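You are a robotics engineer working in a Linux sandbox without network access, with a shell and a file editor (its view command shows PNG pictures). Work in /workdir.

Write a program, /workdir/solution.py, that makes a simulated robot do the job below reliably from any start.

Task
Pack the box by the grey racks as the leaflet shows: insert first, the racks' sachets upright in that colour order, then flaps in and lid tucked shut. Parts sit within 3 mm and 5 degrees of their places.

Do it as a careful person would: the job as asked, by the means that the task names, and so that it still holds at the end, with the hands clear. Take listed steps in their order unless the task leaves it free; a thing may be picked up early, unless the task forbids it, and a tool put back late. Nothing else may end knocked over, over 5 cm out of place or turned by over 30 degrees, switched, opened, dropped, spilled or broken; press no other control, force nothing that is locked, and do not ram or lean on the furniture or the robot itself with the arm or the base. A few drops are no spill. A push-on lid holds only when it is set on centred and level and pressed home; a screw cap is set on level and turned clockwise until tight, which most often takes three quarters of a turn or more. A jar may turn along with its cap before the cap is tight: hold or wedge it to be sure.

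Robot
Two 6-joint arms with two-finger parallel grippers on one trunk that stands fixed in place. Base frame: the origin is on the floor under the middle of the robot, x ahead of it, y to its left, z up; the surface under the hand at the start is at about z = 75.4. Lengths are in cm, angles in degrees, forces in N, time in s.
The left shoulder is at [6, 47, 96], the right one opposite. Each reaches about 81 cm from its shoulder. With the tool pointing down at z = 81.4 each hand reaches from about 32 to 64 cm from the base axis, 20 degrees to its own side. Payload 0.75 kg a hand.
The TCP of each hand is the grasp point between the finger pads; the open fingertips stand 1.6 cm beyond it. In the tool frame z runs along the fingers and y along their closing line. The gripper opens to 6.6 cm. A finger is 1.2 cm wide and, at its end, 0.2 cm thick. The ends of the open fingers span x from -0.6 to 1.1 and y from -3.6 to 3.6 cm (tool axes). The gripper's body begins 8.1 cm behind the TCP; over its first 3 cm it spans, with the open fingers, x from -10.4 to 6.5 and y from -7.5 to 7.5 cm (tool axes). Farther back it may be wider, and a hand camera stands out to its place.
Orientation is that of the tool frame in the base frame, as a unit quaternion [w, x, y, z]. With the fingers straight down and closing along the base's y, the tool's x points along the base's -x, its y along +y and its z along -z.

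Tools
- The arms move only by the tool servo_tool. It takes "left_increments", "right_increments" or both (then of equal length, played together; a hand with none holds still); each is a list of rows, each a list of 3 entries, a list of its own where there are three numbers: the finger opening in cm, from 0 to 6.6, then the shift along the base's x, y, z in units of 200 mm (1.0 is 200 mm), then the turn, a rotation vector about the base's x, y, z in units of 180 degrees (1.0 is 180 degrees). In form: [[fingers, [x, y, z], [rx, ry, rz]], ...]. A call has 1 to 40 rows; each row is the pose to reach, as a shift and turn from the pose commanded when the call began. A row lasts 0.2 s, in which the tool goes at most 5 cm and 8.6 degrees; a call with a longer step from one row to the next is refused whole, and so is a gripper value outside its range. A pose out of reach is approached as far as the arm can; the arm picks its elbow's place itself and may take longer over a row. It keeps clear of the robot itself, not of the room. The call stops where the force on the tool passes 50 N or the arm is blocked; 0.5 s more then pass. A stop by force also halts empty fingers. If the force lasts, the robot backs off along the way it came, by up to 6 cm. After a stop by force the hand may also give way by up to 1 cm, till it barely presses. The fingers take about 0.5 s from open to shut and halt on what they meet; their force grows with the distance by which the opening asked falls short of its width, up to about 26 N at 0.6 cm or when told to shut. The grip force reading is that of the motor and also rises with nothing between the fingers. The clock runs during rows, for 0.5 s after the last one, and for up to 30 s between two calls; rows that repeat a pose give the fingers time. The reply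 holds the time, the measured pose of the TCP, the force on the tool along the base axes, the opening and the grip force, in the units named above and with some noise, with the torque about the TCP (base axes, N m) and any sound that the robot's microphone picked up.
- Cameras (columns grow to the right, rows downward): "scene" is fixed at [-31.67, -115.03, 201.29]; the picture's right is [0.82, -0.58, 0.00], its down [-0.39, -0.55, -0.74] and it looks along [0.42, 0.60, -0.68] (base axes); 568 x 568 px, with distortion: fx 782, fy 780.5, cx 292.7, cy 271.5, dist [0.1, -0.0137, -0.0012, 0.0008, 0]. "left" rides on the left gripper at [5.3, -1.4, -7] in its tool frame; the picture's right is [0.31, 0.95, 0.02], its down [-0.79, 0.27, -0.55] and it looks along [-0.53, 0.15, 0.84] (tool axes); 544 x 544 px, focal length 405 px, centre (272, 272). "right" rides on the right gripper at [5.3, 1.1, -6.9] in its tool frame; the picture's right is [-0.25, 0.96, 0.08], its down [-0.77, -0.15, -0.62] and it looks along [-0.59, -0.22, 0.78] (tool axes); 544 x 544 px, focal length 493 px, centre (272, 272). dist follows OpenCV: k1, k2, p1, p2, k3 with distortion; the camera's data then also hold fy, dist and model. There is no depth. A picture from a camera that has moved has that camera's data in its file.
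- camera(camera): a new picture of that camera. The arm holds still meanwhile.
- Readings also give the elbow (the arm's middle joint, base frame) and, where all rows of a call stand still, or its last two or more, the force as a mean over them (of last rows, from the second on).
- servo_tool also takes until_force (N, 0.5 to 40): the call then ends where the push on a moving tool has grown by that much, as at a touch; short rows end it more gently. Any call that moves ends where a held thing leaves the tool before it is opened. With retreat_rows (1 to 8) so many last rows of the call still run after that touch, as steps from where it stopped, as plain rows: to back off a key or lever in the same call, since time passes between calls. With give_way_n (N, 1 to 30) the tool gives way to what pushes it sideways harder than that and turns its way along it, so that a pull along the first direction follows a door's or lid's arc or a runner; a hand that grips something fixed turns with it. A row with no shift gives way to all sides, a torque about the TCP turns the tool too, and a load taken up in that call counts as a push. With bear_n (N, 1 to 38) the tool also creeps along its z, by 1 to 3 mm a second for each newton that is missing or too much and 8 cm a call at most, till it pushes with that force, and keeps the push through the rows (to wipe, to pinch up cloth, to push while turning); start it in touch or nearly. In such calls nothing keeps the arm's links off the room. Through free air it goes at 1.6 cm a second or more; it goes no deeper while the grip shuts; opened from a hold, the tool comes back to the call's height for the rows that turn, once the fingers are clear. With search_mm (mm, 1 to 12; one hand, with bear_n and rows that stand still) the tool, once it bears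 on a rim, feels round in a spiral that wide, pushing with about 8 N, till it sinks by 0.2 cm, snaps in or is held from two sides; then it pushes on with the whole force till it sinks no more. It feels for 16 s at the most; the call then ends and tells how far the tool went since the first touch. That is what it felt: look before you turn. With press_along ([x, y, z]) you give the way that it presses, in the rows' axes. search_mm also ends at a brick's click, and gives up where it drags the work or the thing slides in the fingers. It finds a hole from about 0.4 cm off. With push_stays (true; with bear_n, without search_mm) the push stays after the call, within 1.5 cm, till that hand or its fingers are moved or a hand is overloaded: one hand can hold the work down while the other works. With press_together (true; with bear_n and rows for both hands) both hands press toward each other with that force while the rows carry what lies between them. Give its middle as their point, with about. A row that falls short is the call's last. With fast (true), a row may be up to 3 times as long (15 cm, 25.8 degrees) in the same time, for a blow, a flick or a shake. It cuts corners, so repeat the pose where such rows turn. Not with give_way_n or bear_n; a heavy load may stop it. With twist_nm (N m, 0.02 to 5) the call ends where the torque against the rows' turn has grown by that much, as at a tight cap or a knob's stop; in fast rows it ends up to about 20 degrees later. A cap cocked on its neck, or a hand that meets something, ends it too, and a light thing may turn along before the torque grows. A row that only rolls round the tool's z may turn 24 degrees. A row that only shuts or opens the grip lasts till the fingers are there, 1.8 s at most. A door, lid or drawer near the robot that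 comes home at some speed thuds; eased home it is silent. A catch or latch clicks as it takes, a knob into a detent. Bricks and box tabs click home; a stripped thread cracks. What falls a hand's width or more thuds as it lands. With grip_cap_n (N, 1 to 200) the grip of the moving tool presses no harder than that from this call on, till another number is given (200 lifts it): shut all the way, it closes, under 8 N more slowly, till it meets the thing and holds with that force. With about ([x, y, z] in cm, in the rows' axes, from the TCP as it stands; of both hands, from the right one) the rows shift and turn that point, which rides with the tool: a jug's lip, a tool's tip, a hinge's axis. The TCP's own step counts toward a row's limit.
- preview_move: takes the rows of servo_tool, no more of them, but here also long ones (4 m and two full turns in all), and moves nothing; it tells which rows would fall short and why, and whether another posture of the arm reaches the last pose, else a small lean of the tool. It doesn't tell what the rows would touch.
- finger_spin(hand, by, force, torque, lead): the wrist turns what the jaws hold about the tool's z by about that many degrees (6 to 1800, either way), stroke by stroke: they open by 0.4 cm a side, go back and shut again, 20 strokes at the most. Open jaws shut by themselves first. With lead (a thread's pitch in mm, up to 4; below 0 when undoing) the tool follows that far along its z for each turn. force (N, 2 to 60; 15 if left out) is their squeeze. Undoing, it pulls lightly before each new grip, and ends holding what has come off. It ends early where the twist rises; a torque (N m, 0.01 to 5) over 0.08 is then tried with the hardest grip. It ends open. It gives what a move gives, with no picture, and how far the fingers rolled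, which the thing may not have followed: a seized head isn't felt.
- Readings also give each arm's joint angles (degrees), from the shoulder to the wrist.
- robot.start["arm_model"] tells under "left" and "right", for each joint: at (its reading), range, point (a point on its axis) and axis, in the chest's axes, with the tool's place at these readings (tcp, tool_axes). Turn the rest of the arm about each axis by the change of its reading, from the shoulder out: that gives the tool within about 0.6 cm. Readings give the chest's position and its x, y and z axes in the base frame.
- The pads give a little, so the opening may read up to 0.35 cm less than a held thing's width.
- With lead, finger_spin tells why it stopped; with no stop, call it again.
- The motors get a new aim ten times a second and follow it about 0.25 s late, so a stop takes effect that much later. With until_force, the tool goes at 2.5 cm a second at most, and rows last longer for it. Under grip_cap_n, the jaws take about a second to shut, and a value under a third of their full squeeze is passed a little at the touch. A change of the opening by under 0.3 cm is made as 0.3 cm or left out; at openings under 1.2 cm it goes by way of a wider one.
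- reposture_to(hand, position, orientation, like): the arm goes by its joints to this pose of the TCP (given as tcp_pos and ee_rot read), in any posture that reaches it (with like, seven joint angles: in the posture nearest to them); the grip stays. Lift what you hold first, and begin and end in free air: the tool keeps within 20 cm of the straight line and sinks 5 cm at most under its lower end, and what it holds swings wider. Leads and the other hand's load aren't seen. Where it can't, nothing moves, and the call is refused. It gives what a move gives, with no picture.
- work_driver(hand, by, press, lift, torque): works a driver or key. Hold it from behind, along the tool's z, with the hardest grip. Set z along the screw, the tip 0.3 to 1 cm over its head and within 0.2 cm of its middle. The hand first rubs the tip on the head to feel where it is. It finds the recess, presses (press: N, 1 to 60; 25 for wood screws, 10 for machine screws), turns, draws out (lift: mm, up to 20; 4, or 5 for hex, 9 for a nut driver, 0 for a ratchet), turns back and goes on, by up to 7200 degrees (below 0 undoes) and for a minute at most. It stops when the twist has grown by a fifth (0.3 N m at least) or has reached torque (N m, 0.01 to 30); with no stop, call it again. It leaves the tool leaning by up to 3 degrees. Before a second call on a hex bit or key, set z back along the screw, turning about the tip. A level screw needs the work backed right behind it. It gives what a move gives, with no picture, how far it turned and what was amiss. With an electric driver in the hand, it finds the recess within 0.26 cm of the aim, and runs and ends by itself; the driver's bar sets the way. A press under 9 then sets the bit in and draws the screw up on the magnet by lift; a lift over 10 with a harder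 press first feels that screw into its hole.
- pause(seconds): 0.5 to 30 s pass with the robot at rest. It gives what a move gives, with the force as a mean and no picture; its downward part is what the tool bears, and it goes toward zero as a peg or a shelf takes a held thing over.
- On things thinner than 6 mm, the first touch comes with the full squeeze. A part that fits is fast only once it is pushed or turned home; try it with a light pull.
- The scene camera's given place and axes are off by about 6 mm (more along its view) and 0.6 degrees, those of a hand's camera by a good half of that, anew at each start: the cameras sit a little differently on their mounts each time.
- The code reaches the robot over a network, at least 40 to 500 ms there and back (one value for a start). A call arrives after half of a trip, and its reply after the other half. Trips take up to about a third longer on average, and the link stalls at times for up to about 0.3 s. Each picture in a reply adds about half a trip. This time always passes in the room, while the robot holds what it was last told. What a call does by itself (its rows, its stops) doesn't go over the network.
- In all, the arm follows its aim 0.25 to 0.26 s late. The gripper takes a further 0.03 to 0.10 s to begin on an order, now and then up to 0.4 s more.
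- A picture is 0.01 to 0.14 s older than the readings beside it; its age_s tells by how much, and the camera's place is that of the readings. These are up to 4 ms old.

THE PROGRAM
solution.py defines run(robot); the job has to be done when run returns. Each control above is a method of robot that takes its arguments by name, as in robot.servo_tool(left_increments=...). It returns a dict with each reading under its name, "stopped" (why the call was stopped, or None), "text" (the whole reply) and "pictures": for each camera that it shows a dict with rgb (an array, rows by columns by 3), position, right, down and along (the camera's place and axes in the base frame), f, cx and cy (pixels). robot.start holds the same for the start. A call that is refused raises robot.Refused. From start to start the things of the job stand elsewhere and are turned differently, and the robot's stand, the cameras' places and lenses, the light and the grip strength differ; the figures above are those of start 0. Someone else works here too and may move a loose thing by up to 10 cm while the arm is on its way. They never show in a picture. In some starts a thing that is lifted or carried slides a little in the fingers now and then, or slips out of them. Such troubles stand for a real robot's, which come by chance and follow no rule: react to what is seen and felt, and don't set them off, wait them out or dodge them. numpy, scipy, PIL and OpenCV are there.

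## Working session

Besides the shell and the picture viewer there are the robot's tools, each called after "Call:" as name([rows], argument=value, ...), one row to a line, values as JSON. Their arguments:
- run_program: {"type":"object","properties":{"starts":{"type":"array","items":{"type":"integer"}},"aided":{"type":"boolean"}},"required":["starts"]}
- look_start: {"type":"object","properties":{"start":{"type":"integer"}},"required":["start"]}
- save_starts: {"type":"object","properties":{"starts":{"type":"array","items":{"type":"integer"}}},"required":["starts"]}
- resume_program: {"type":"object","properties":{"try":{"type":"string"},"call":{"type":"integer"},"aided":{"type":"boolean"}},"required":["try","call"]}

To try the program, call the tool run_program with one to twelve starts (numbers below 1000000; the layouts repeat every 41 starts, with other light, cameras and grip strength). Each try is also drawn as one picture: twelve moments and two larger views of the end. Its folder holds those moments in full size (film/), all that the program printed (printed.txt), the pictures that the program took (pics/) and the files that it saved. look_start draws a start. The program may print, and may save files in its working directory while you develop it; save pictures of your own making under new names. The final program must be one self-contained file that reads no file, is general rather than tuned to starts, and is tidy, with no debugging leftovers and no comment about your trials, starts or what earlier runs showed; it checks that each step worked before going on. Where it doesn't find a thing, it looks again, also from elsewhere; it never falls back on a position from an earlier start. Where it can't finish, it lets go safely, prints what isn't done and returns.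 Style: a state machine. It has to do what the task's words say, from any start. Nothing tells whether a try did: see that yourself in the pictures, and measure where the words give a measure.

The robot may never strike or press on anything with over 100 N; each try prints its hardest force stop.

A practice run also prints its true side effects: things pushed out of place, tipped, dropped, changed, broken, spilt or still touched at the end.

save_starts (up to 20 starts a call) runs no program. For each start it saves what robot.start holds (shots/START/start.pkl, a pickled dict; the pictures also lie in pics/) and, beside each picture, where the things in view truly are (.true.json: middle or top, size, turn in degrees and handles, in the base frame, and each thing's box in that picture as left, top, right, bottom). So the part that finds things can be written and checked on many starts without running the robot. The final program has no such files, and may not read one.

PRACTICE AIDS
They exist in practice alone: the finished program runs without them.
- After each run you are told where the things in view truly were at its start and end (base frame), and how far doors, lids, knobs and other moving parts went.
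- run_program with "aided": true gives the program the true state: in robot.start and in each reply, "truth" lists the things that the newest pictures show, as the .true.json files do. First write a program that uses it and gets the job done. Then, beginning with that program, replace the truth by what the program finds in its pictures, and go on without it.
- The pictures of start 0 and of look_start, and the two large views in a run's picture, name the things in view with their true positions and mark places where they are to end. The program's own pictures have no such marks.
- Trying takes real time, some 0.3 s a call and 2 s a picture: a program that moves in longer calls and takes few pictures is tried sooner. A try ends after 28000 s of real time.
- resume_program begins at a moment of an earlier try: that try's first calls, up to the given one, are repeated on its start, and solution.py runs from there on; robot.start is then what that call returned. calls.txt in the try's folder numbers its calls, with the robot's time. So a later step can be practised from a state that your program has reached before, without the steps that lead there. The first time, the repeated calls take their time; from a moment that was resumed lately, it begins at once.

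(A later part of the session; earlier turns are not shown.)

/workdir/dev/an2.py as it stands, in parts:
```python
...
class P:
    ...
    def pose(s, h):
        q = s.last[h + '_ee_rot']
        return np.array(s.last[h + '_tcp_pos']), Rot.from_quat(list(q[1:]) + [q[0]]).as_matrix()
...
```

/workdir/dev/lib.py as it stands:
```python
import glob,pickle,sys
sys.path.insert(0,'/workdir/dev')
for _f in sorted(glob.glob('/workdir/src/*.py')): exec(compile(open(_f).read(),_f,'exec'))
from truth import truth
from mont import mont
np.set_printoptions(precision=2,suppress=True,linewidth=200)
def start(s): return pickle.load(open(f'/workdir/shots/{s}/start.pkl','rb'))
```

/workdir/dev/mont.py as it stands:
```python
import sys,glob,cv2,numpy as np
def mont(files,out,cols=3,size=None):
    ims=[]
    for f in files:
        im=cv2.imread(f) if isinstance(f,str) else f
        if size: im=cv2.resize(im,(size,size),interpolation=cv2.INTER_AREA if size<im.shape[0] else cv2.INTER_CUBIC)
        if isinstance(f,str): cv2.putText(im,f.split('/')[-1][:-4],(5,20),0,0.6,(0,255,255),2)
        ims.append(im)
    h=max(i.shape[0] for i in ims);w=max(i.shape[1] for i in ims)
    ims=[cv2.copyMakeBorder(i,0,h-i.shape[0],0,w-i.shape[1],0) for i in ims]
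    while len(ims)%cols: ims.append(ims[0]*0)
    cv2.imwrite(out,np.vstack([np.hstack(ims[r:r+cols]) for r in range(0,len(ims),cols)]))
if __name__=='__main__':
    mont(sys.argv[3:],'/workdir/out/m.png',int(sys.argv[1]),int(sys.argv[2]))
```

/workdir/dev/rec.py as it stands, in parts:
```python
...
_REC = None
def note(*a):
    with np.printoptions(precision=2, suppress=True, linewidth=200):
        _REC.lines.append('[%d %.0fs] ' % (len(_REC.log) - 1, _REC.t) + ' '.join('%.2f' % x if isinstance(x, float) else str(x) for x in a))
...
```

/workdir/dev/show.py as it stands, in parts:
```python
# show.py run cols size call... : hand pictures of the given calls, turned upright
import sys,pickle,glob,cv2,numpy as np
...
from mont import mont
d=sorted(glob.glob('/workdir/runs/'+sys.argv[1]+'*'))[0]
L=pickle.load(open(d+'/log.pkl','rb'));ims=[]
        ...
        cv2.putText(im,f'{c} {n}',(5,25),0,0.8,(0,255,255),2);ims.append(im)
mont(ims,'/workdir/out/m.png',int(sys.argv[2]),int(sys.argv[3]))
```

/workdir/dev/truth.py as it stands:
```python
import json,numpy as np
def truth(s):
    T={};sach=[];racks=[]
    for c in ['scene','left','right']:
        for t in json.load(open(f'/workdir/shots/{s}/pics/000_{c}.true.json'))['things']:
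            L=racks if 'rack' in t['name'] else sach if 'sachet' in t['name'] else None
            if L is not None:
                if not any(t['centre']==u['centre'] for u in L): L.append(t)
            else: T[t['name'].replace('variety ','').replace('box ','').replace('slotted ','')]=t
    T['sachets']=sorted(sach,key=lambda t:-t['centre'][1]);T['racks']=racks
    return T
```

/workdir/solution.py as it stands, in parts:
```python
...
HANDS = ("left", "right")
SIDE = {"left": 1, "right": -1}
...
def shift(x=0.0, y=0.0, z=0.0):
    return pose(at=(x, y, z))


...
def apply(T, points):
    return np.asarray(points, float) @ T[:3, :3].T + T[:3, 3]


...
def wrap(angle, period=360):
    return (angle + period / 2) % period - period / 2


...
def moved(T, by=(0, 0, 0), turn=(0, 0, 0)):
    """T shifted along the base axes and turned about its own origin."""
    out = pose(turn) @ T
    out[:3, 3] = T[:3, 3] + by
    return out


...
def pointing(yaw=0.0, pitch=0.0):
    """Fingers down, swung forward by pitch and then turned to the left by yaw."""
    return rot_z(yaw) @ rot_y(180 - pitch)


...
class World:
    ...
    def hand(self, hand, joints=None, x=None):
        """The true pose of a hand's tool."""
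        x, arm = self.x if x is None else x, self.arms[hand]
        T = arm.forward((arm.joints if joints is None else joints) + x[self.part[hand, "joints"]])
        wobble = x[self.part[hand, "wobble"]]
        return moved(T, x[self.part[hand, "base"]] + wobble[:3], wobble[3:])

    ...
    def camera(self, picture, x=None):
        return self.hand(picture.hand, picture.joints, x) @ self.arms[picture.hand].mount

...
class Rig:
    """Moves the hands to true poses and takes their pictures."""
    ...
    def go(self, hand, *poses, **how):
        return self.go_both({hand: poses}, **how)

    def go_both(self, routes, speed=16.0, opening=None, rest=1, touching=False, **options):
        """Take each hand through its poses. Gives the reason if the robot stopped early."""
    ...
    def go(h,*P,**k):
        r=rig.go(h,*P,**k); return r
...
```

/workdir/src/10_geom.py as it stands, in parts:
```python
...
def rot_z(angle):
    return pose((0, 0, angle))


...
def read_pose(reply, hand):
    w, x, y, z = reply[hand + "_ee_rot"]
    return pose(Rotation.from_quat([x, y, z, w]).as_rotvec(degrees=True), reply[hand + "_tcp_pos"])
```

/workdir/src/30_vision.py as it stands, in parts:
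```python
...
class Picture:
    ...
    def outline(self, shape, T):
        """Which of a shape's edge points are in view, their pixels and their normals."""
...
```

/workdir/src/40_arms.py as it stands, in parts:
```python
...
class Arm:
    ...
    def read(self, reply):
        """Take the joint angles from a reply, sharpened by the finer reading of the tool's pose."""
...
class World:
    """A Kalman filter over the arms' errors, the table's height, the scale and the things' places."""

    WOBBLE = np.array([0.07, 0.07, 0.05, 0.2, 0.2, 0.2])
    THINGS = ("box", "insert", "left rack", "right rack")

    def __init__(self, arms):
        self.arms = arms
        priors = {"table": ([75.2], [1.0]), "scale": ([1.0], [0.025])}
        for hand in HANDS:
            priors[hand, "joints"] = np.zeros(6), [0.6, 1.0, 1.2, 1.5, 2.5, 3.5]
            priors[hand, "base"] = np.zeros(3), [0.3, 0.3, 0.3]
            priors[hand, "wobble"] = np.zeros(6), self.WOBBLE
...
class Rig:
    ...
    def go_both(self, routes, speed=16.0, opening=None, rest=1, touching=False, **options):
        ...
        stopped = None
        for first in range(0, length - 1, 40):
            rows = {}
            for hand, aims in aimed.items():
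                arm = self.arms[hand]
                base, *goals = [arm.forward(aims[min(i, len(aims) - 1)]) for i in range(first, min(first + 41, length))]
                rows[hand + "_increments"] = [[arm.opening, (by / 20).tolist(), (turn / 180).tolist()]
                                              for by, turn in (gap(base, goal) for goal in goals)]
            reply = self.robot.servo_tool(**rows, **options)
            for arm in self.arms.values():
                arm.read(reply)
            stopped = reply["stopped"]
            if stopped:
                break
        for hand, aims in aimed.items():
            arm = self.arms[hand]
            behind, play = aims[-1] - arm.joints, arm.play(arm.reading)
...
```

```bash
cd /workdir && ls runs/007_start21 runs/007_start21/pics | tr '\n' ' '; cat > /tmp/a.py <<'EOF'
exec(open('/workdir/dev/lib.py').read())
L=pickle.load(open('runs/006_start8/log.pkl','rb'))
print([(i,r.get('tag')) for i,r in enumerate(L) if r.get('tag') not in('box','insert')])
ims=[]
for i,r in enumerate(L[1:],1):
    if r['tag'] not in('box','insert'):
        h=list(r['pictures'])[0];T=read_pose(r,h);print(i,r['tag'],h,T[:3,3],T[:3,2])
        im=np.ascontiguousarray(np.asarray(r['pictures'][h]['rgb'],np.uint8)[::-1,::-1,::-1]);cv2.putText(im,str(i),(5,25),0,.8,(0,255,255),2);ims.append(im)
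L=pickle.load(open('runs/010_start25/log.pkl','rb'))
for c in (2,3): ims.append(np.ascontiguousarray(np.asarray(list(L[c][2]['pictures'].values())[0]['rgb'],np.uint8)[::-1,::-1,::-1]))
mont(ims[-12:],'out/m.png',4,380)
EOF
python3 /tmp/a.py
```

```text
runs/007_start21: calls.txt film film.png log.pkl pics printed.txt solution.py  runs/007_start21/pics: 000_left.json 000_left.png 000_right.json 000_right.png 000_scene.json 000_scene.png [(0, None)]
```

View /workdir/out/m.png

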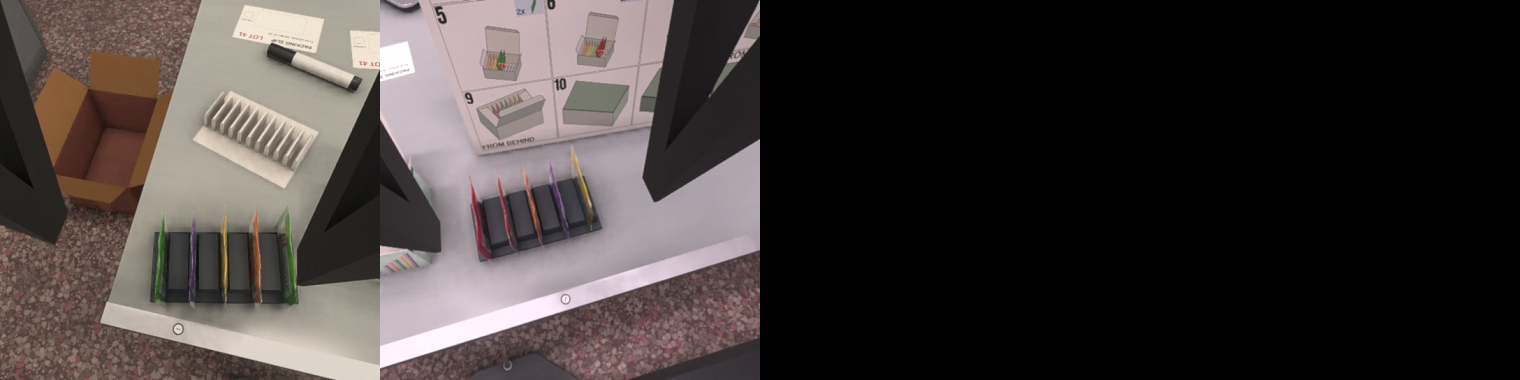

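```bash
cd /workdir && cat > dev/x3.py <<'EOF'
def run(robot):
    rig=Rig(robot);W=rig.world
    home={h:shift(27,SIDE[h]*20,106)@pointing(0,-8) for h in HANDS}
    rig.go_both({h:[home[h]] for h in HANDS})
    def look(h,tag):
        rig.look(h); _REC.log[-1][2]['tag']=tag
    def visit(h,tag,T):
        try: rig.go(h,T,speed=20); look(h,tag)
        except Trouble as e: note(tag,e)
    for h in HANDS: look(h,'home')
    robot.camera(camera='scene')
    all=[t for _,_,r in _REC.log for t in r.get('truth',[])]
    get=lambda n:list({tuple(t['centre']):t for t in all if t['name'].endswith(n)}.values())
    S=sorted(get('sachet'),key=lambda t:-t['centre'][1]);b=get('variety box')[0];i=get('insert')[0];z=b['centre'][2]-3.3
    def aimed(h,at,d,yaw,pitch):
        R=pointing(yaw,pitch);return shift(*(np.array(at)-apply(R@rig.arms[h].mount,[0,-.05*d,d])))@R
    for h,s in zip(HANDS,(S[:5],S[-5:])):
        c=np.array([t['centre'] for t in s]);m=c.mean(0);d=c[0]-c[-1];yaw=np.degrees(np.arctan2(-d[0],d[1]))
        visit(h,'mid',shift(29,2+SIDE[h]*3,106)@pointing(-SIDE[h]*8,-5))
        visit(h,'rack',aimed(h,m,28,yaw,-12))
        visit(h,'slant',aimed(h,m,26,yaw-SIDE[h]*50,0))
        visit(h,'near',shift(m[0],m[1],z+13)@pointing(yaw,15))
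        if h=='left':
            y=wrap(i['yaw']+90+20,180)-20
            rig.go(h,moved(W.hand(h),(0,0,7)))
            visit(h,'insert',aimed(h,i['centre'],26,y,-5))
            visit(h,'insert2',shift(*i['centre'][:2],z+10)@pointing(y,15))
            rig.go(h,moved(W.hand(h),(-3,0,12)),home[h])
        else:
            rig.go(h,home[h])
            visit(h,'leaflet',shift(m[0]-16,m[1]-12,103)@pointing(0,35))
EOF
cat src/[1-4]*.py dev/x3.py dev/rec.py > solution.py
```

```text
(no output)
```

Call:
run_program(starts=[0,3,4,12,14,15,26,28,29,36], aided=true)

```text
start 0: the program ran to its end; ended at 35 s after 29 calls; force stops 0; side effects: none; picture: runs/011_start0/film.png
truly, at the start (base frame, cm): variety box middle [42.1, -5.0, 78.7], turned -96.0 degrees; slotted insert middle [48.4, 19.1, 76.7], turned 73.0 degrees; orange sachet middle [34.6, 16.8, 79.1]; orange sachet middle [32.5, -28.4, 79.1]; lemon sachet middle [35.6, 19.8, 79.1]; lemon sachet middle [31.4, -31.3, 79.1]; apple sachet middle [34.8, -22.6, 79.1]; apple sachet middle [33.7, -25.5, 79.1]; berry sachet middle [37.6, 25.7, 79.1]; berry sachet middle [35.9, -19.7, 79.1]; grape sachet middle [33.6, 13.9, 79.1]; grape sachet middle [37.5, 22.4, 79.1]; variety box left dust flap middle [43.1, 2.5, 83.1], turned to 118.0 degrees (shut 0.0, open 150.0); variety box right dust flap middle [41.5, -12.6, 83.1], turned to 118.0 degrees (shut 0.0, open 150.0); variety box tuck flap middle [51.3, -6.0, 92.4], turned to 62.0 degrees (shut 10.0, open 80.0); variety box lid middle [49.4, -5.8, 86.8], turned to 115.0 degrees (shut 0.0, open 115.0)
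truly, at the end (base frame, cm): variety box middle [42.1, -5.0, 78.7], turned -96.0 degrees; slotted insert middle [48.4, 19.1, 76.7], turned 73.0 degrees; orange sachet middle [34.6, 16.8, 79.1]; orange sachet middle [32.5, -28.4, 79.1]; lemon sachet middle [35.6, 19.8, 79.1]; lemon sachet middle [31.4, -31.3, 79.1]; apple sachet middle [34.8, -22.6, 79.1]; apple sachet middle [33.7, -25.5, 79.1]; berry sachet middle [37.6, 25.7, 79.1]; berry sachet middle [35.9, -19.7, 79.1]; grape sachet middle [33.6, 13.9, 79.1]; grape sachet middle [37.5, 22.4, 79.1]; sachet rack middle [35.6, 19.8, 76.8], turned -109.0 degrees; variety box left dust flap middle [43.1, 2.5, 83.1], turned to 118.0 degrees (shut 0.0, open 150.0); sachet rack middle [33.7, -25.5, 76.8], turned -111.0 degrees; leaflet middle [48.4, -34.2, 89.1], turned -90.0 degrees
truly, parts that move: variety box left dust flap turns from 0 (shut) to 150 (open) degrees: 118 at the start, 118 to 118 on the way, 118 at the end; variety box right dust flap turns from 0 (shut) to 150 (open) degrees: 118 at the start, 118 to 118 on the way, 118 at the end; variety box tuck flap turns from 10 (shut) to 80 (open) degrees: 62 at the start, 62 to 62 on the way, 62 at the end; variety box lid turns from 0 (shut) to 115 (open) degrees: 115 at the start, 115 to 115 on the way, 115 at the end

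start 3: the program ran to its end; ended at 41 s after 29 calls; force stops 0; side effects: none; picture: runs/011_start3/film.png
truly, at the start (base frame, cm): variety box middle [46.7, 7.5, 78.2], turned -74.0 degrees; slotted insert middle [47.5, 31.7, 76.2], turned -88.0 degrees; orange sachet middle [32.3, 27.7, 78.7]; orange sachet middle [37.9, -11.9, 78.7]; lemon sachet middle [37.2, -2.5, 78.7]; lemon sachet middle [32.2, 21.5, 78.7]; apple sachet middle [37.5, -8.7, 78.7]; apple sachet middle [37.4, -5.6, 78.7]; berry sachet middle [31.8, 30.9, 78.7]; berry sachet middle [32.4, 34.0, 78.7]; grape sachet middle [32.2, 24.6, 78.7]; grape sachet middle [37.8, -15.0, 78.7]; variety box left dust flap middle [44.9, 14.9, 82.6], turned to 118.0 degrees (shut 0.0, open 150.0); sachet rack middle [37.5, -8.7, 76.3], turned -87.0 degrees; variety box tuck flap middle [55.7, 10.0, 91.9], turned to 62.0 degrees (shut 10.0, open 80.0); variety box right dust flap middle [49.1, 0.2, 82.6], turned to 118.0 degrees (shut 0.0, open 150.0)
truly, at the end (base frame, cm): variety box middle [46.7, 7.5, 78.2], turned -74.0 degrees; slotted insert middle [47.5, 31.7, 76.2], turned -88.0 degrees; orange sachet middle [32.3, 27.7, 78.7]; orange sachet middle [37.9, -11.9, 78.7]; lemon sachet middle [32.2, 21.5, 78.7]; apple sachet middle [37.5, -8.7, 78.7]; berry sachet middle [31.8, 30.9, 78.7]; berry sachet middle [32.4, 34.0, 78.7]; grape sachet middle [32.2, 24.6, 78.7]; grape sachet middle [37.8, -15.0, 78.7]; variety box left dust flap middle [44.9, 14.9, 82.6], turned to 118.0 degrees (shut 0.0, open 150.0); sachet rack middle [32.3, 27.7, 76.3], turned -91.0 degrees; variety box tuck flap middle [55.7, 10.0, 91.9], turned to 62.0 degrees (shut 10.0, open 80.0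); sachet rack middle [37.5, -8.7, 76.3], turned -87.0 degrees; variety box lid middle [53.9, 9.5, 86.4], turned to 115.0 degrees (shut 0.0, open 115.0); leaflet middle [53.1, -25.1, 88.8], turned -95.0 degrees
truly, parts that move: variety box left dust flap turns from 0 (shut) to 150 (open) degrees: 118 at the start, 118 to 118 on the way, 118 at the end; variety box tuck flap turns from 10 (shut) to 80 (open) degrees: 62 at the start, 62 to 62 on the way, 62 at the end; variety box right dust flap turns from 0 (shut) to 150 (open) degrees: 118 at the start, 118 to 118 on the way, 118 at the end; variety box lid turns from 0 (shut) to 115 (open) degrees: 115 at the start, 115 to 115 on the way, 115 at the end

start 4: the program ran to its end; ended at 38 s after 27 calls; force stops 0; side effects: none; picture: runs/011_start4/film.png
truly, at the start (base frame, cm): variety box middle [51.4, 3.2, 77.8], turned -66.0 degrees; slotted insert middle [61.7, 22.5, 75.9], turned -82.0 degrees; orange sachet middle [45.3, 19.4, 78.3]; orange sachet middle [46.3, -14.4, 78.3]; lemon sachet middle [49.4, 27.4, 78.3]; lemon sachet middle [48.7, -19.9, 78.3]; apple sachet middle [44.0, 16.7, 78.3]; apple sachet middle [49.9, -22.6, 78.3]; berry sachet middle [46.7, 22.0, 78.3]; berry sachet middle [45.1, -11.6, 78.3]; grape sachet middle [47.8, 24.9, 78.3]; grape sachet middle [47.5, -17.1, 78.3]; variety box left dust flap middle [48.6, 10.0, 82.1], turned to 118.0 degrees (shut 0.0, open 150.0); sachet rack middle [46.7, 22.0, 76.0], turned -117.0 degrees; variety box tuck flap middle [59.6, 6.9, 91.0], turned to 62.0 degrees (shut 10.0, open 80.0); variety box lid middle [57.9, 6.1, 85.7], turned to 115.0 degrees (shut 0.0, open 115.0)
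truly, at the end (base frame, cm): variety box middle [51.4, 3.2, 77.8], turned -66.0 degrees; slotted insert middle [61.7, 22.5, 75.9], turned -82.0 degrees; orange sachet middle [45.3, 19.4, 78.3]; orange sachet middle [46.3, -14.4, 78.3]; lemon sachet middle [49.4, 27.4, 78.3]; lemon sachet middle [48.7, -19.9, 78.3]; apple sachet middle [44.0, 16.7, 78.3]; apple sachet middle [49.9, -22.6, 78.3]; berry sachet middle [46.7, 22.0, 78.3]; berry sachet middle [45.1, -11.6, 78.3]; grape sachet middle [47.8, 24.9, 78.3]; grape sachet middle [47.5, -17.1, 78.3]; sachet rack middle [47.5, -17.1, 76.0], turned -67.0 degrees; variety box left dust flap middle [48.6, 10.0, 82.1], turned to 118.0 degrees (shut 0.0, open 150.0); leaflet middle [64.4, -28.2, 88.4], turned -81.0 degrees; sachet rack middle [46.7, 22.0, 76.0], turned -117.0 degrees
truly, parts that move: variety box left dust flap turns from 0 (shut) to 150 (open) degrees: 118 at the start, 118 to 118 on the way, 118 at the end; variety box tuck flap turns from 10 (shut) to 80 (open) degrees: 62 at the start, 62 to 62 on the way, 62 at the end; variety box lid turns from 0 (shut) to 115 (open) degrees: 115 at the start, 115 to 115 on the way, 115 at the end; variety box right dust flap turns from 0 (shut) to 150 (open) degrees: 118 at the start, 118 to 118 on the way, 118 at the end

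start 12: the program ran to its end; ended at 40 s after 29 calls; force stops 0; side effects: none; picture: runs/011_start12/film.png
truly, at the start (base frame, cm): variety box middle [50.3, 9.6, 78.5], turned -97.0 degrees; slotted insert middle [55.7, 30.1, 76.6], turned -70.0 degrees; orange sachet middle [40.4, 30.7, 78.9]; orange sachet middle [44.3, -12.6, 78.9]; lemon sachet middle [43.6, -3.3, 78.9]; lemon sachet middle [39.9, 27.7, 78.9]; apple sachet middle [41.6, 36.5, 78.9]; apple sachet middle [45.8, -0.7, 78.9]; berry sachet middle [45.2, -6.6, 78.9]; berry sachet middle [44.4, -9.6, 78.9]; grape sachet middle [42.2, 39.4, 78.9]; grape sachet middle [41.0, 33.6, 78.9]; variety box right dust flap middle [49.7, 2.4, 82.7], turned to 118.0 degrees (shut 0.0, open 150.0); sachet rack middle [45.2, -6.6, 76.7], turned -99.0 degrees; variety box left dust flap middle [51.4, 16.8, 82.7], turned to 118.0 degrees (shut 0.0, open 150.0); sachet rack middle [41.0, 33.6, 76.7], turned -101.0 degrees
truly, at the end (base frame, cm): variety box middle [50.3, 9.6, 78.5], turned -97.0 degrees; slotted insert middle [55.7, 30.1, 76.6], turned -70.0 degrees; orange sachet middle [40.4, 30.7, 78.9]; orange sachet middle [44.3, -12.6, 78.9]; lemon sachet middle [43.6, -3.3, 78.9]; lemon sachet middle [39.9, 27.7, 78.9]; apple sachet middle [41.6, 36.5, 78.9]; apple sachet middle [45.8, -0.7, 78.9]; berry sachet middle [45.2, -6.6, 78.9]; berry sachet middle [44.4, -9.6, 78.9]; grape sachet middle [42.2, 39.4, 78.9]; grape sachet middle [41.0, 33.6, 78.9]; sachet rack middle [45.2, -6.6, 76.7], turned -99.0 degrees; variety box left dust flap middle [51.4, 16.8, 82.7], turned to 118.0 degrees (shut 0.0, open 150.0); leaflet middle [59.5, -18.7, 89.0], turned -89.0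 degrees; sachet rack middle [41.0, 33.6, 76.7], turned -101.0 degrees
truly, parts that move: variety box right dust flap turns from 0 (shut) to 150 (open) degrees: 118 at the start, 118 to 118 on the way, 118 at the end; variety box left dust flap turns from 0 (shut) to 150 (open) degrees: 118 at the start, 118 to 118 on the way, 118 at the end; variety box tuck flap turns from 10 (shut) to 80 (open) degrees: 62 at the start, 62 to 62 on the way, 62 at the end; variety box lid turns from 0 (shut) to 115 (open) degrees: 115 at the start, 115 to 115 on the way, 115 at the end

start 14: the program ran to its end; ended at 36 s after 29 calls; force stops 0; side effects: none; picture: runs/011_start14/film.png
truly, at the start (base frame, cm): variety box middle [38.1, -1.4, 78.5], turned 5.0 degrees; slotted insert middle [48.4, 14.6, 76.6], turned -86.0 degrees; orange sachet middle [32.0, -28.1, 79.0]; orange sachet middle [31.9, 12.5, 79.0]; lemon sachet middle [31.8, -22.1, 79.0]; lemon sachet middle [34.2, 18.1, 79.0]; apple sachet middle [31.7, -19.0, 79.0]; apple sachet middle [31.9, -25.1, 79.0]; berry sachet middle [36.7, 23.7, 79.0]; berry sachet middle [31.6, -16.0, 79.0]; grape sachet middle [33.7, 15.0, 79.0]; grape sachet middle [35.5, 20.9, 79.0]; variety box tuck flap middle [37.4, 7.7, 91.9], turned to 62.0 degrees (shut 10.0, open 80.0); variety box lid middle [37.6, 5.8, 86.5], turned to 115.0 degrees (shut 0.0, open 115.0); variety box left dust flap middle [30.7, -1.7, 82.9], turned to 118.0 degrees (shut 0.0, open 150.0); variety box right dust flap middle [45.5, -0.5, 82.9], turned to 118.0 degrees (shut 0.0, open 150.0)
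truly, at the end (base frame, cm): variety box middle [38.2, -1.4, 78.5], turned 4.0 degrees; slotted insert middle [48.4, 14.6, 76.6], turned -86.0 degrees; orange sachet middle [32.0, -28.1, 79.0]; orange sachet middle [31.9, 12.5, 79.0]; lemon sachet middle [31.8, -22.1, 79.0]; lemon sachet middle [34.2, 18.1, 79.0]; apple sachet middle [31.7, -19.0, 79.0]; apple sachet middle [31.9, -25.1, 79.0]; berry sachet middle [36.7, 23.7, 79.0]; berry sachet middle [31.6, -16.0, 79.0]; grape sachet middle [33.7, 15.0, 79.0]; grape sachet middle [35.5, 20.9, 79.0]; variety box tuck flap middle [37.5, 7.3, 92.0], turned to 61.8 degrees (shut 10.0, open 80.0); variety box lid middle [37.6, 5.6, 86.6], turned to 113.1 degrees (shut 0.0, open 115.0); sachet rack middle [34.3, 18.1, 76.7], turned -113.0 degrees; variety box left dust flap middle [30.8, -1.7, 82.9], turned to 118.0 degrees (shut 0.0, open 150.0)
truly, parts that move: variety box tuck flap turns from 10 (shut) to 80 (open) degrees: 62 at the start, 61.8 to 62 on the way, 61.8 at the end; variety box lid turns from 0 (shut) to 115 (open) degrees: 115 at the start, 113.1 to 115 on the way, 113.1 at the end; variety box left dust flap turns from 0 (shut) to 150 (open) degrees: 118 at the start, 118 to 118 on the way, 118 at the end; variety box right dust flap turns from 0 (shut) to 150 (open) degrees: 118 at the start, 118 to 118 on the way, 118 at the end

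start 15: the program ran to its end; ended at 39 s after 29 calls; force stops 0; side effects: none; picture: runs/011_start15/film.png
truly, at the start (base frame, cm): variety box middle [49.1, -6.8, 78.9], turned -112.0 degrees; slotted insert middle [54.3, 10.8, 77.0], turned -83.0 degrees; orange sachet middle [42.7, -30.4, 79.3]; orange sachet middle [39.1, 11.9, 79.3]; lemon sachet middle [42.8, 3.4, 79.3]; lemon sachet middle [42.3, -33.5, 79.3]; apple sachet middle [40.4, 9.1, 79.3]; apple sachet middle [41.4, -39.5, 79.3]; berry sachet middle [41.7, 6.3, 79.3]; berry sachet middle [37.8, 14.7, 79.3]; grape sachet middle [44.1, -26.0, 79.3]; grape sachet middle [42.4, -36.6, 79.3]; sachet rack middle [40.4, 9.1, 77.0], turned -65.0 degrees; variety box right dust flap middle [46.5, -13.8, 83.3], turned to 118.0 degrees (shut 0.0, open 150.0); variety box tuck flap middle [57.6, -10.2, 92.4], turned to 62.0 degrees (shut 10.0, open 80.0); variety box left dust flap middle [52.1, 0.1, 83.3], turned to 118.0 degrees (shut 0.0, open 150.0)
truly, at the end (base frame, cm): variety box middle [49.1, -6.8, 78.9], turned -112.0 degrees; slotted insert middle [54.3, 10.8, 77.0], turned -83.0 degrees; orange sachet middle [42.7, -30.4, 79.3]; orange sachet middle [39.1, 11.9, 79.3]; lemon sachet middle [42.8, 3.4, 79.3]; lemon sachet middle [42.3, -33.5, 79.3]; apple sachet middle [40.4, 9.1, 79.3]; apple sachet middle [41.4, -39.5, 79.3]; berry sachet middle [41.7, 6.3, 79.3]; berry sachet middle [37.8, 14.7, 79.3]; grape sachet middle [44.1, -26.0, 79.3]; grape sachet middle [42.4, -36.6, 79.3]; sachet rack middle [42.3, -33.5, 77.0], turned -98.0 degrees; sachet rack middle [40.4, 9.1, 77.0], turned -65.0 degrees; leaflet middle [60.7, -40.8, 91.5], turned -86.0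 degrees; variety box left dust flap middle [52.1, 0.1, 83.3], turned to 118.0 degrees (shut 0.0, open 150.0)
truly, parts that move: variety box right dust flap turns from 0 (shut) to 150 (open) degrees: 118 at the start, 118 to 118 on the way, 118 at the end; variety box tuck flap turns from 10 (shut) to 80 (open) degrees: 62 at the start, 62 to 62 on the way, 62 at the end; variety box left dust flap turns from 0 (shut) to 150 (open) degrees: 118 at the start, 118 to 118 on the way, 118 at the end; variety box lid turns from 0 (shut) to 115 (open) degrees: 115 at the start, 115 to 115 on the way, 115 at the end

start 26: the program ran to its end; ended at 49 s after 29 calls; force stops 0; side effects: none; picture: runs/011_start26/film.png
truly, at the start (base frame, cm): variety box middle [46.4, -2.2, 77.9], turned -77.0 degrees; slotted insert middle [59.5, 19.7, 76.0], turned -6.0 degrees; orange sachet middle [44.0, 13.1, 78.4]; orange sachet middle [45.6, 22.3, 78.4]; lemon sachet middle [45.7, 15.9, 78.4]; lemon sachet middle [39.9, -20.1, 78.4]; apple sachet middle [43.5, 10.1, 78.4]; apple sachet middle [39.2, -26.2, 78.4]; berry sachet middle [41.0, -17.1, 78.4]; berry sachet middle [39.6, -23.2, 78.4]; grape sachet middle [41.4, -14.0, 78.4]; grape sachet middle [45.0, 19.3, 78.4]; variety box right dust flap middle [48.4, -9.5, 82.4], turned to 118.0 degrees (shut 0.0, open 150.0); variety box tuck flap middle [55.5, 0.0, 91.6], turned to 62.0 degrees (shut 10.0, open 80.0); variety box left dust flap middle [45.0, 5.3, 82.4], turned to 118.0 degrees (shut 0.0, open 150.0); variety box lid middle [53.6, -0.5, 86.1], turned to 115.0 degrees (shut 0.0, open 115.0)
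truly, at the end (base frame, cm): variety box middle [46.4, -2.2, 77.9], turned -77.0 degrees; slotted insert middle [59.5, 19.7, 76.0], turned -6.0 degrees; orange sachet middle [44.0, 13.1, 78.4]; orange sachet middle [45.6, 22.3, 78.4]; lemon sachet middle [45.7, 15.9, 78.4]; lemon sachet middle [39.9, -20.1, 78.4]; apple sachet middle [43.5, 10.1, 78.4]; apple sachet middle [39.2, -26.2, 78.4]; berry sachet middle [41.0, -17.1, 78.4]; berry sachet middle [39.6, -23.2, 78.4]; grape sachet middle [41.4, -14.0, 78.4]; grape sachet middle [45.0, 19.3, 78.4]; variety box left dust flap middle [45.0, 5.3, 82.4], turned to 118.0 degrees (shut 0.0, open 150.0); sachet rack middle [39.9, -20.1, 76.1], turned -97.0 degrees; sachet rack middle [44.5, 16.2, 76.1], turned -100.0 degrees; variety box tuck flap middle [55.5, 0.0, 91.6], turned to 62.0 degrees (shut 10.0, open 80.0)
truly, parts that move: variety box right dust flap turns from 0 (shut) to 150 (open) degrees: 118 at the start, 118 to 118 on the way, 118 at the end; variety box tuck flap turns from 10 (shut) to 80 (open) degrees: 62 at the start, 62 to 62 on the way, 62 at the end; variety box left dust flap turns from 0 (shut) to 150 (open) degrees: 118 at the start, 118 to 118 on the way, 118 at the end; variety box lid turns from 0 (shut) to 115 (open) degrees: 115 at the start, 115 to 115 on the way, 115 at the end

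start 28: the program ran to its end; ended at 39 s after 29 calls; force stops 0; side effects: none; picture: runs/011_start28/film.png
truly, at the start (base frame, cm): variety box middle [41.8, 5.6, 78.2], turned -46.0 degrees; slotted insert middle [48.6, 22.8, 76.3], turned -88.0 degrees; orange sachet middle [37.5, 20.1, 78.7]; orange sachet middle [31.7, -11.8, 78.7]; lemon sachet middle [36.5, 29.0, 78.7]; lemon sachet middle [31.6, -20.8, 78.7]; apple sachet middle [37.2, 23.1, 78.7]; apple sachet middle [37.7, 26.1, 78.7]; berry sachet middle [36.2, 32.0, 78.7]; berry sachet middle [31.7, -14.8, 78.7]; grape sachet middle [31.6, -23.8, 78.7]; grape sachet middle [31.6, -17.8, 78.7]; variety box tuck flap middle [48.3, 11.9, 91.4], turned to 62.0 degrees (shut 10.0, open 80.0); variety box left dust flap middle [37.0, 11.1, 82.5], turned to 118.0 degrees (shut 0.0, open 150.0); variety box lid middle [47.0, 10.6, 86.1], turned to 115.0 degrees (shut 0.0, open 115.0); leaflet middle [45.2, -26.0, 89.4], turned -95.0 degrees
truly, at the end (base frame, cm): variety box middle [42.1, 5.2, 78.2], turned -50.0 degrees; slotted insert middle [48.6, 22.8, 76.3], turned -88.0 degrees; orange sachet middle [37.5, 20.1, 78.7]; orange sachet middle [31.7, -11.8, 78.7]; lemon sachet middle [36.5, 29.0, 78.7]; lemon sachet middle [31.6, -20.8, 78.7]; apple sachet middle [37.2, 23.1, 78.7]; apple sachet middle [37.7, 26.1, 78.7]; berry sachet middle [36.2, 32.0, 78.7]; berry sachet middle [31.7, -14.8, 78.7]; grape sachet middle [31.6, -23.8, 78.7]; grape sachet middle [31.6, -17.8, 78.7]; variety box left dust flap middle [37.5, 11.0, 82.5], turned to 118.0 degrees (shut 0.0, open 150.0); variety box tuck flap middle [49.0, 11.1, 91.3], turned to 62.0 degrees (shut 10.0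, open 80.0); variety box lid middle [47.6, 9.9, 86.1], turned to 115.6 degrees (shut 0.0, open 115.0); sachet rack middle [36.8, 26.1, 76.4], turned -83.0 degrees
truly, parts that move: variety box tuck flap turns from 10 (shut) to 80 (open) degrees: 62 at the start, 62 to 62 on the way, 62 at the end; variety box left dust flap turns from 0 (shut) to 150 (open) degrees: 118 at the start, 118 to 118 on the way, 118 at the end; variety box lid turns from 0 (shut) to 115 (open) degrees: 115 at the start, 115 to 115.6 on the way, 115.6 at the end; variety box right dust flap turns from 0 (shut) to 150 (open) degrees: 118 at the start, 118 to 118 on the way, 118 at the end

start 29: the program ran to its end; ended at 43 s after 29 calls; force stops 0; side effects: none; picture: runs/011_start29/film.png
truly, at the start (base frame, cm): variety box middle [42.9, 1.5, 77.8], turned -122.0 degrees; slotted insert middle [49.8, 22.4, 75.8], turned -98.0 degrees; orange sachet middle [29.3, -9.4, 78.3]; orange sachet middle [37.8, 28.0, 78.3]; lemon sachet middle [28.3, -21.8, 78.3]; lemon sachet middle [38.3, 31.1, 78.3]; apple sachet middle [37.6, 21.8, 78.3]; apple sachet middle [37.8, 24.9, 78.3]; berry sachet middle [39.3, 34.1, 78.3]; berry sachet middle [28.5, -18.7, 78.3]; grape sachet middle [29.0, -12.5, 78.3]; grape sachet middle [28.8, -15.6, 78.3]; variety box tuck flap middle [50.8, -3.5, 91.5], turned to 62.0 degrees (shut 10.0, open 80.0); variety box right dust flap middle [39.1, -5.1, 82.2], turned to 118.0 degrees (shut 0.0, open 150.0); variety box lid middle [49.2, -2.5, 86.0], turned to 115.0 degrees (shut 0.0, open 115.0); variety box left dust flap middle [47.2, 7.7, 82.2], turned to 118.0 degrees (shut 0.0, open 150.0)
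truly, at the end (base frame, cm): variety box middle [42.9, 1.5, 77.8], turned -122.0 degrees; slotted insert middle [49.8, 22.4, 75.8], turned -98.0 degrees; orange sachet middle [29.3, -9.4, 78.3]; orange sachet middle [37.8, 28.0, 78.3]; lemon sachet middle [28.3, -21.8, 78.3]; lemon sachet middle [38.3, 31.1, 78.3]; apple sachet middle [37.6, 21.8, 78.3]; apple sachet middle [37.8, 24.9, 78.3]; berry sachet middle [39.3, 34.1, 78.3]; berry sachet middle [28.5, -18.7, 78.3]; grape sachet middle [29.0, -12.5, 78.3]; grape sachet middle [28.8, -15.6, 78.3]; variety box left dust flap middle [47.2, 7.7, 82.2], turned to 118.0 degrees (shut 0.0, open 150.0); sachet rack middle [38.1, 28.0, 75.9], turned -94.0 degrees; sachet rack middle [28.8, -15.6, 75.9], turned -95.0 degrees; variety box tuck flap middle [50.8, -3.5, 91.5], turned to 62.0 degrees (shut 10.0, open 80.0)
truly, parts that move: variety box tuck flap turns from 10 (shut) to 80 (open) degrees: 62 at the start, 62 to 62 on the way, 62 at the end; variety box right dust flap turns from 0 (shut) to 150 (open) degrees: 118 at the start, 118 to 118 on the way, 118 at the end; variety box lid turns from 0 (shut) to 115 (open) degrees: 115 at the start, 115 to 115 on the way, 115 at the end; variety box left dust flap turns from 0 (shut) to 150 (open) degrees: 118 at the start, 118 to 118 on the way, 118 at the end

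start 36: the program ran to its end; ended at 36 s after 29 calls; force stops 0; side effects: none; picture: runs/011_start36/film.png
truly, at the start (base frame, cm): variety box middle [51.7, -0.7, 77.8], turned -80.0 degrees; slotted insert middle [56.7, 21.8, 75.8], turned -84.0 degrees; orange sachet middle [49.6, -15.9, 78.2]; orange sachet middle [48.0, -18.9, 78.2]; lemon sachet middle [45.1, 15.0, 78.2]; lemon sachet middle [45.4, 11.8, 78.2]; apple sachet middle [43.1, 25.9, 78.2]; apple sachet middle [44.7, 18.1, 78.2]; berry sachet middle [47.3, -28.4, 78.2]; berry sachet middle [47.5, -25.2, 78.2]; grape sachet middle [44.4, 21.3, 78.2]; grape sachet middle [48.1, -22.1, 78.2]; variety box right dust flap middle [53.3, -8.2, 82.3], turned to 117.4 degrees (shut 0.0, open 150.0); sachet rack middle [47.8, -22.1, 75.9], turned -94.0 degrees; variety box lid middle [59.1, 0.7, 86.1], turned to 115.0 degrees (shut 0.0, open 115.0); variety box tuck flap middle [61.0, 1.0, 91.7], turned to 62.0 degrees (shut 10.0, open 80.0)
truly, at the end (base frame, cm): variety box middle [51.7, -0.7, 77.8], turned -80.0 degrees; slotted insert middle [56.7, 21.8, 75.8], turned -84.0 degrees; orange sachet middle [49.6, -15.9, 78.2]; orange sachet middle [48.0, -18.9, 78.2]; lemon sachet middle [45.1, 15.0, 78.2]; lemon sachet middle [45.4, 11.8, 78.2]; apple sachet middle [43.1, 25.9, 78.2]; apple sachet middle [44.7, 18.1, 78.2]; berry sachet middle [47.3, -28.4, 78.2]; berry sachet middle [47.5, -25.2, 78.2]; grape sachet middle [44.4, 21.3, 78.2]; grape sachet middle [48.1, -22.1, 78.2]; sachet rack middle [47.8, -22.1, 75.9], turned -94.0 degrees; sachet rack middle [44.7, 18.1, 75.9], turned -84.0 degrees; variety box left dust flap middle [50.6, 7.0, 82.3],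 turned to 118.0 degrees (shut 0.0, open 150.0); leaflet middle [65.4, -32.5, 90.4], turned -90.0 degrees
truly, parts that move: variety box right dust flap turns from 0 (shut) to 150 (open) degrees: 117.4 at the start, 117.4 to 117.4 on the way, 117.4 at the end; variety box lid turns from 0 (shut) to 115 (open) degrees: 115 at the start, 115 to 115 on the way, 115 at the end; variety box tuck flap turns from 10 (shut) to 80 (open) degrees: 62 at the start, 62 to 62 on the way, 62 at the end; variety box left dust flap turns from 0 (shut) to 150 (open) degrees: 118 at the start, 118 to 118 on the way, 118 at the end
```

```bash
cd /workdir && cat >> dev/lib.py <<'EOF'
def log(run): return pickle.load(open(sorted(glob.glob('/workdir/runs/'+run))[0]+'/log.pkl','rb'))
class _Fake:
    def __init__(s,L): s.start=L[0][2];s.Refused=RuntimeError
    def camera(s,camera): return s.reply
def survey(s):
    """rig, {(hand,tag):picture}, truth"""
    L=log(f'011_start{s}');f=_Fake(L);rig=Rig(f);P={}
    for n,k,r in L[1:]:
        if n=='servo_tool':
            for a in rig.arms.values(): a.read(r)
        elif 'tag' in r: f.reply=r;P[k['camera'],r['tag']]=rig.look(k['camera'])
    al=[t for _,_,r in L for t in r.get('truth',[])]
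    get=lambda n:sorted({tuple(np.round(np.array(t['centre'])/2)):t for t in al[::-1] if t['name'].endswith(n)}.values(),key=lambda t:-t['centre'][1])
    b=get('variety box')[0];k=b['size'][0]/14;z=b['foot_top_z'][0]
    ps=lambda t,p=180:pose((0,0,wrap(t['yaw']+90,p)),t['centre'][:2]+[z])
    T={'k':k,'z':z,'box':ps(b,360),'insert':ps(get('insert')[0]),'left rack':ps(get('rack')[0]),'right rack':ps(get('rack')[-1]),'sachets':get('sachet'),'leaflet':(get('leaflet')+[None])[0]}
    return rig,P,T
SURVEYED=[0,3,4,12,14,15,26,28,29,36]
def bgr(p): return np.ascontiguousarray(p.rgb.clip(0,255).astype(np.uint8)[...,::-1])
def draw(p,shape=None,T=None,im=None,col=(0,255,0),z=1):
    if im is None: im=cv2.resize(bgr(p),None,fx=z,fy=z,interpolation=cv2.INTER_CUBIC)
    z=im.shape[0]/544
    if shape is not None:
        for u in p.outline(shape,T)[1]: cv2.circle(im,tuple(np.rint(((u+.5)*z-.5)*8).astype(int).tolist()),8,col,-1,cv2.LINE_AA,3)
    return im
def up(im,text=''):
    im=np.ascontiguousarray(im[::-1,::-1]);cv2.putText(im,str(text),(5,25),0,.8,(0,255,255),2);return im
EOF
cat > /tmp/a.py <<'EOF'
exec(open('/workdir/dev/lib.py').read())
rig,P,T=survey(15)
print(T['leaflet'])
ims=[]
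for k,p in P.items():
    im=bgr(p);cv2.drawContours(im,cv2.findContours(p.free,cv2.RETR_LIST,cv2.CHAIN_APPROX_NONE)[0],-1,(0,0,255),1);ims.append(up(im,k))
mont(ims[:6]+ims[7:],'out/m.png',4,440)
EOF
python3 /tmp/a.py
```

```text
{'name': 'leaflet', 'centre': [60.7, -40.8, 91.5], 'size': [45.0, 12.4, 31.7], 'yaw': -86.0, 'tilt': 0, 'foot_top_z': [75.6, 107.3]}
```

View /workdir/out/m.png

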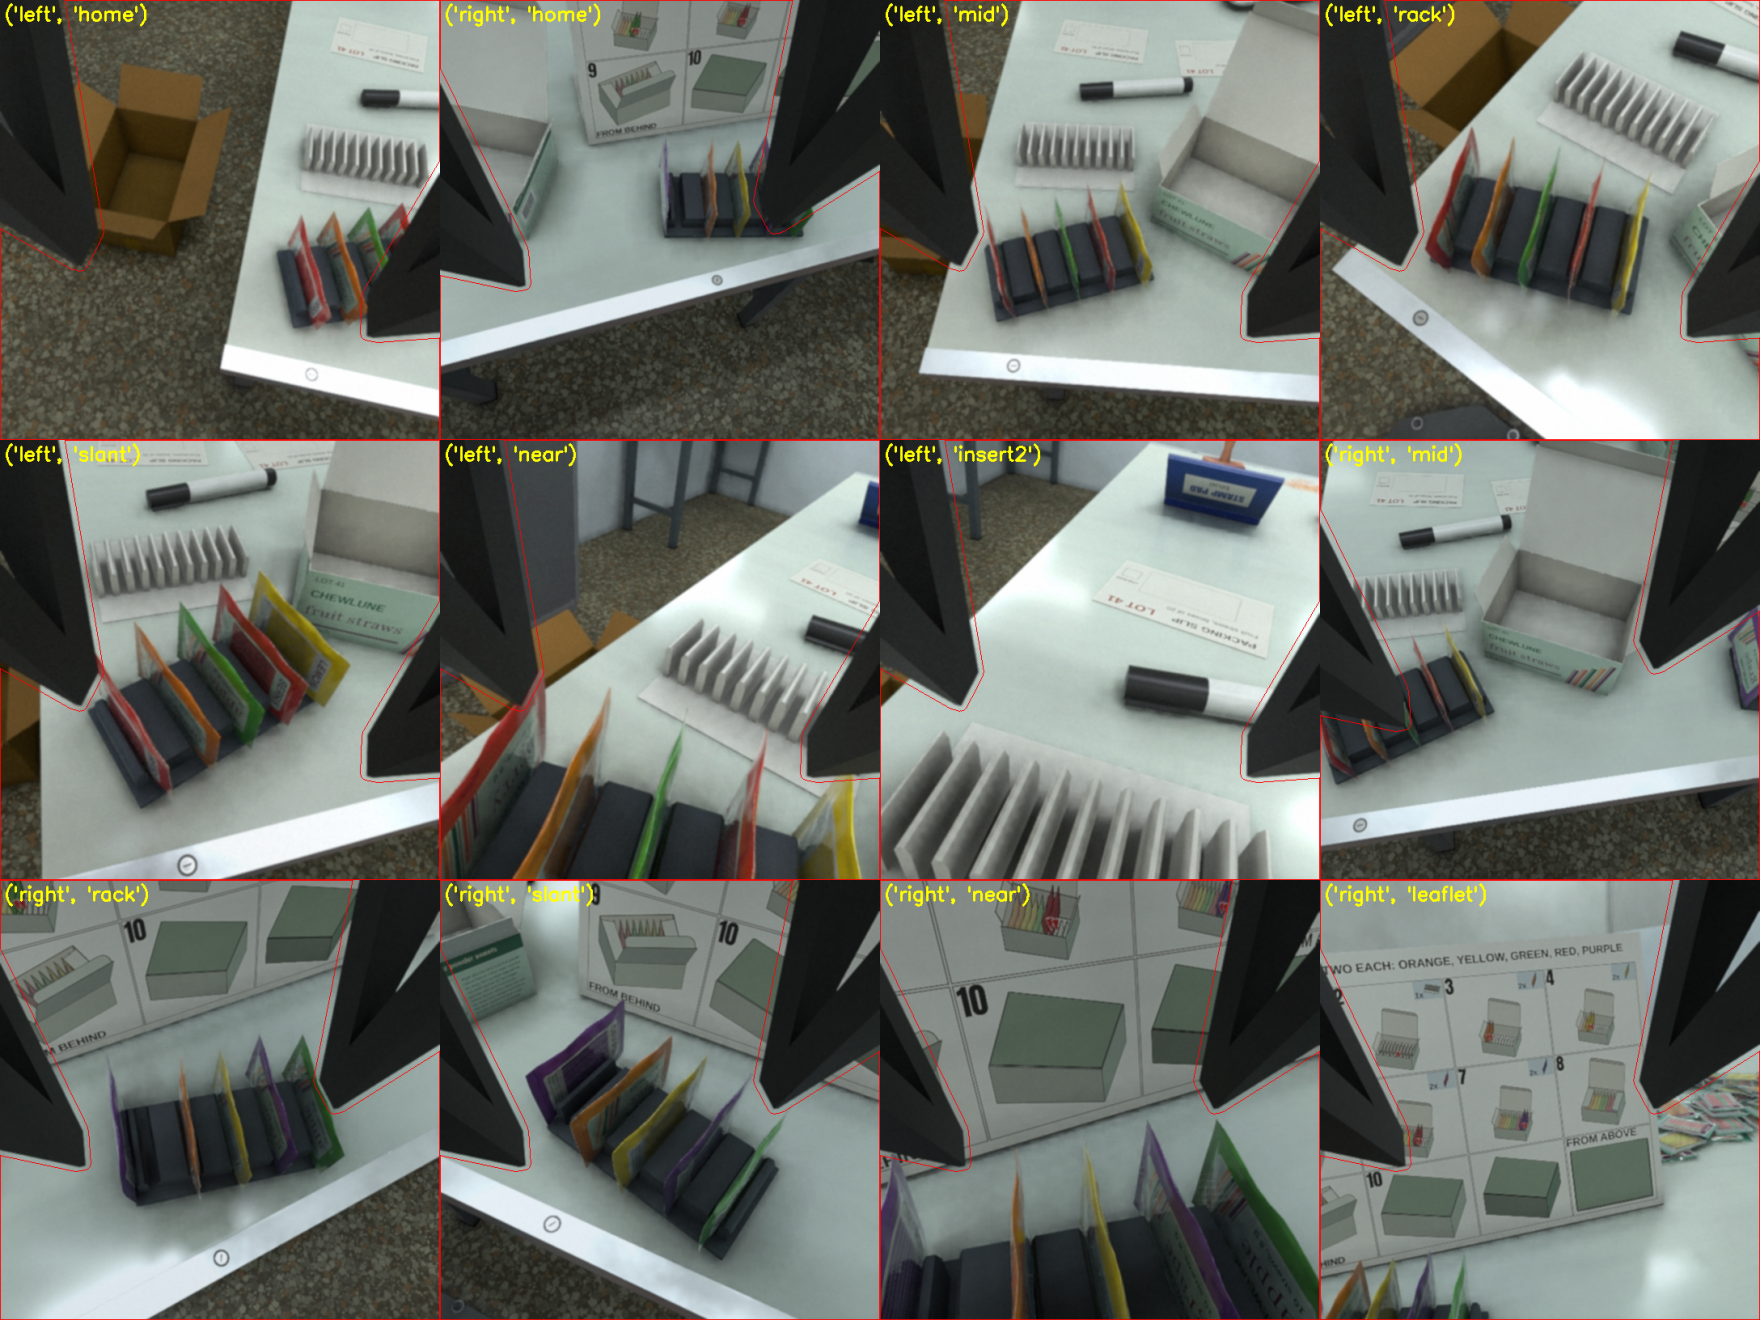

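```bash
cd /workdir && cat > /tmp/a.py <<'EOF'
exec(open('/workdir/dev/lib.py').read())
out=[]
for s in range(40):
    T=truth(s);S=T['sachets']
    if len(S)<10: continue
    k=T['box']['size'][0]/14
    for g in (S[:5],S[5:]):
        c=np.array([t['centre'][:2] for t in g]);ys=[]
        for t in g:
            p=np.array(t['corners'])[:,:2];d=np.linalg.svd(p-p.mean(0))[2][0];ys.append(wrap(np.degrees(np.arctan2(d[1],d[0])),180))
        y=np.median(ys);l=c@rot_z(y)[:2,:2];l[:,1]+=np.arange(-2,3)*3.09*k;l-=np.median(l,0)
        for i in range(5):
            if abs(l[i,1])>.25 or abs(ys[i]-y)>4 or abs(l[i,0])>1.6: out.append(f'{s}/{i}:{l[i,0]:.1f},{l[i,1]:.1f},{ys[i]-y:.0f}')
print(*out,sep='  ')
rig,P,T=survey(15)
rig,Q,T=survey(36)
mont([up(draw(P['left','slant'],z=2))[300:950,150:900],up(draw(Q['right','slant'],z=2))[250:950,150:900]],'out/m.png',2)
im=cv2.imread('out/m.png');cv2.imwrite('out/m.png',(255*(im/255)**.6).astype(np.uint8))
EOF
python3 /tmp/a.py
```

```text
1/1:-1.7,0.0,-2  12/1:-1.8,0.1,-1  13/0:-0.9,1.6,2  15/0:0.7,1.5,0  30/0:1.7,0.1,0  35/2:-2.3,0.0,-3  36/0:-0.9,1.5,0  38/1:-0.1,-0.3,-0
```

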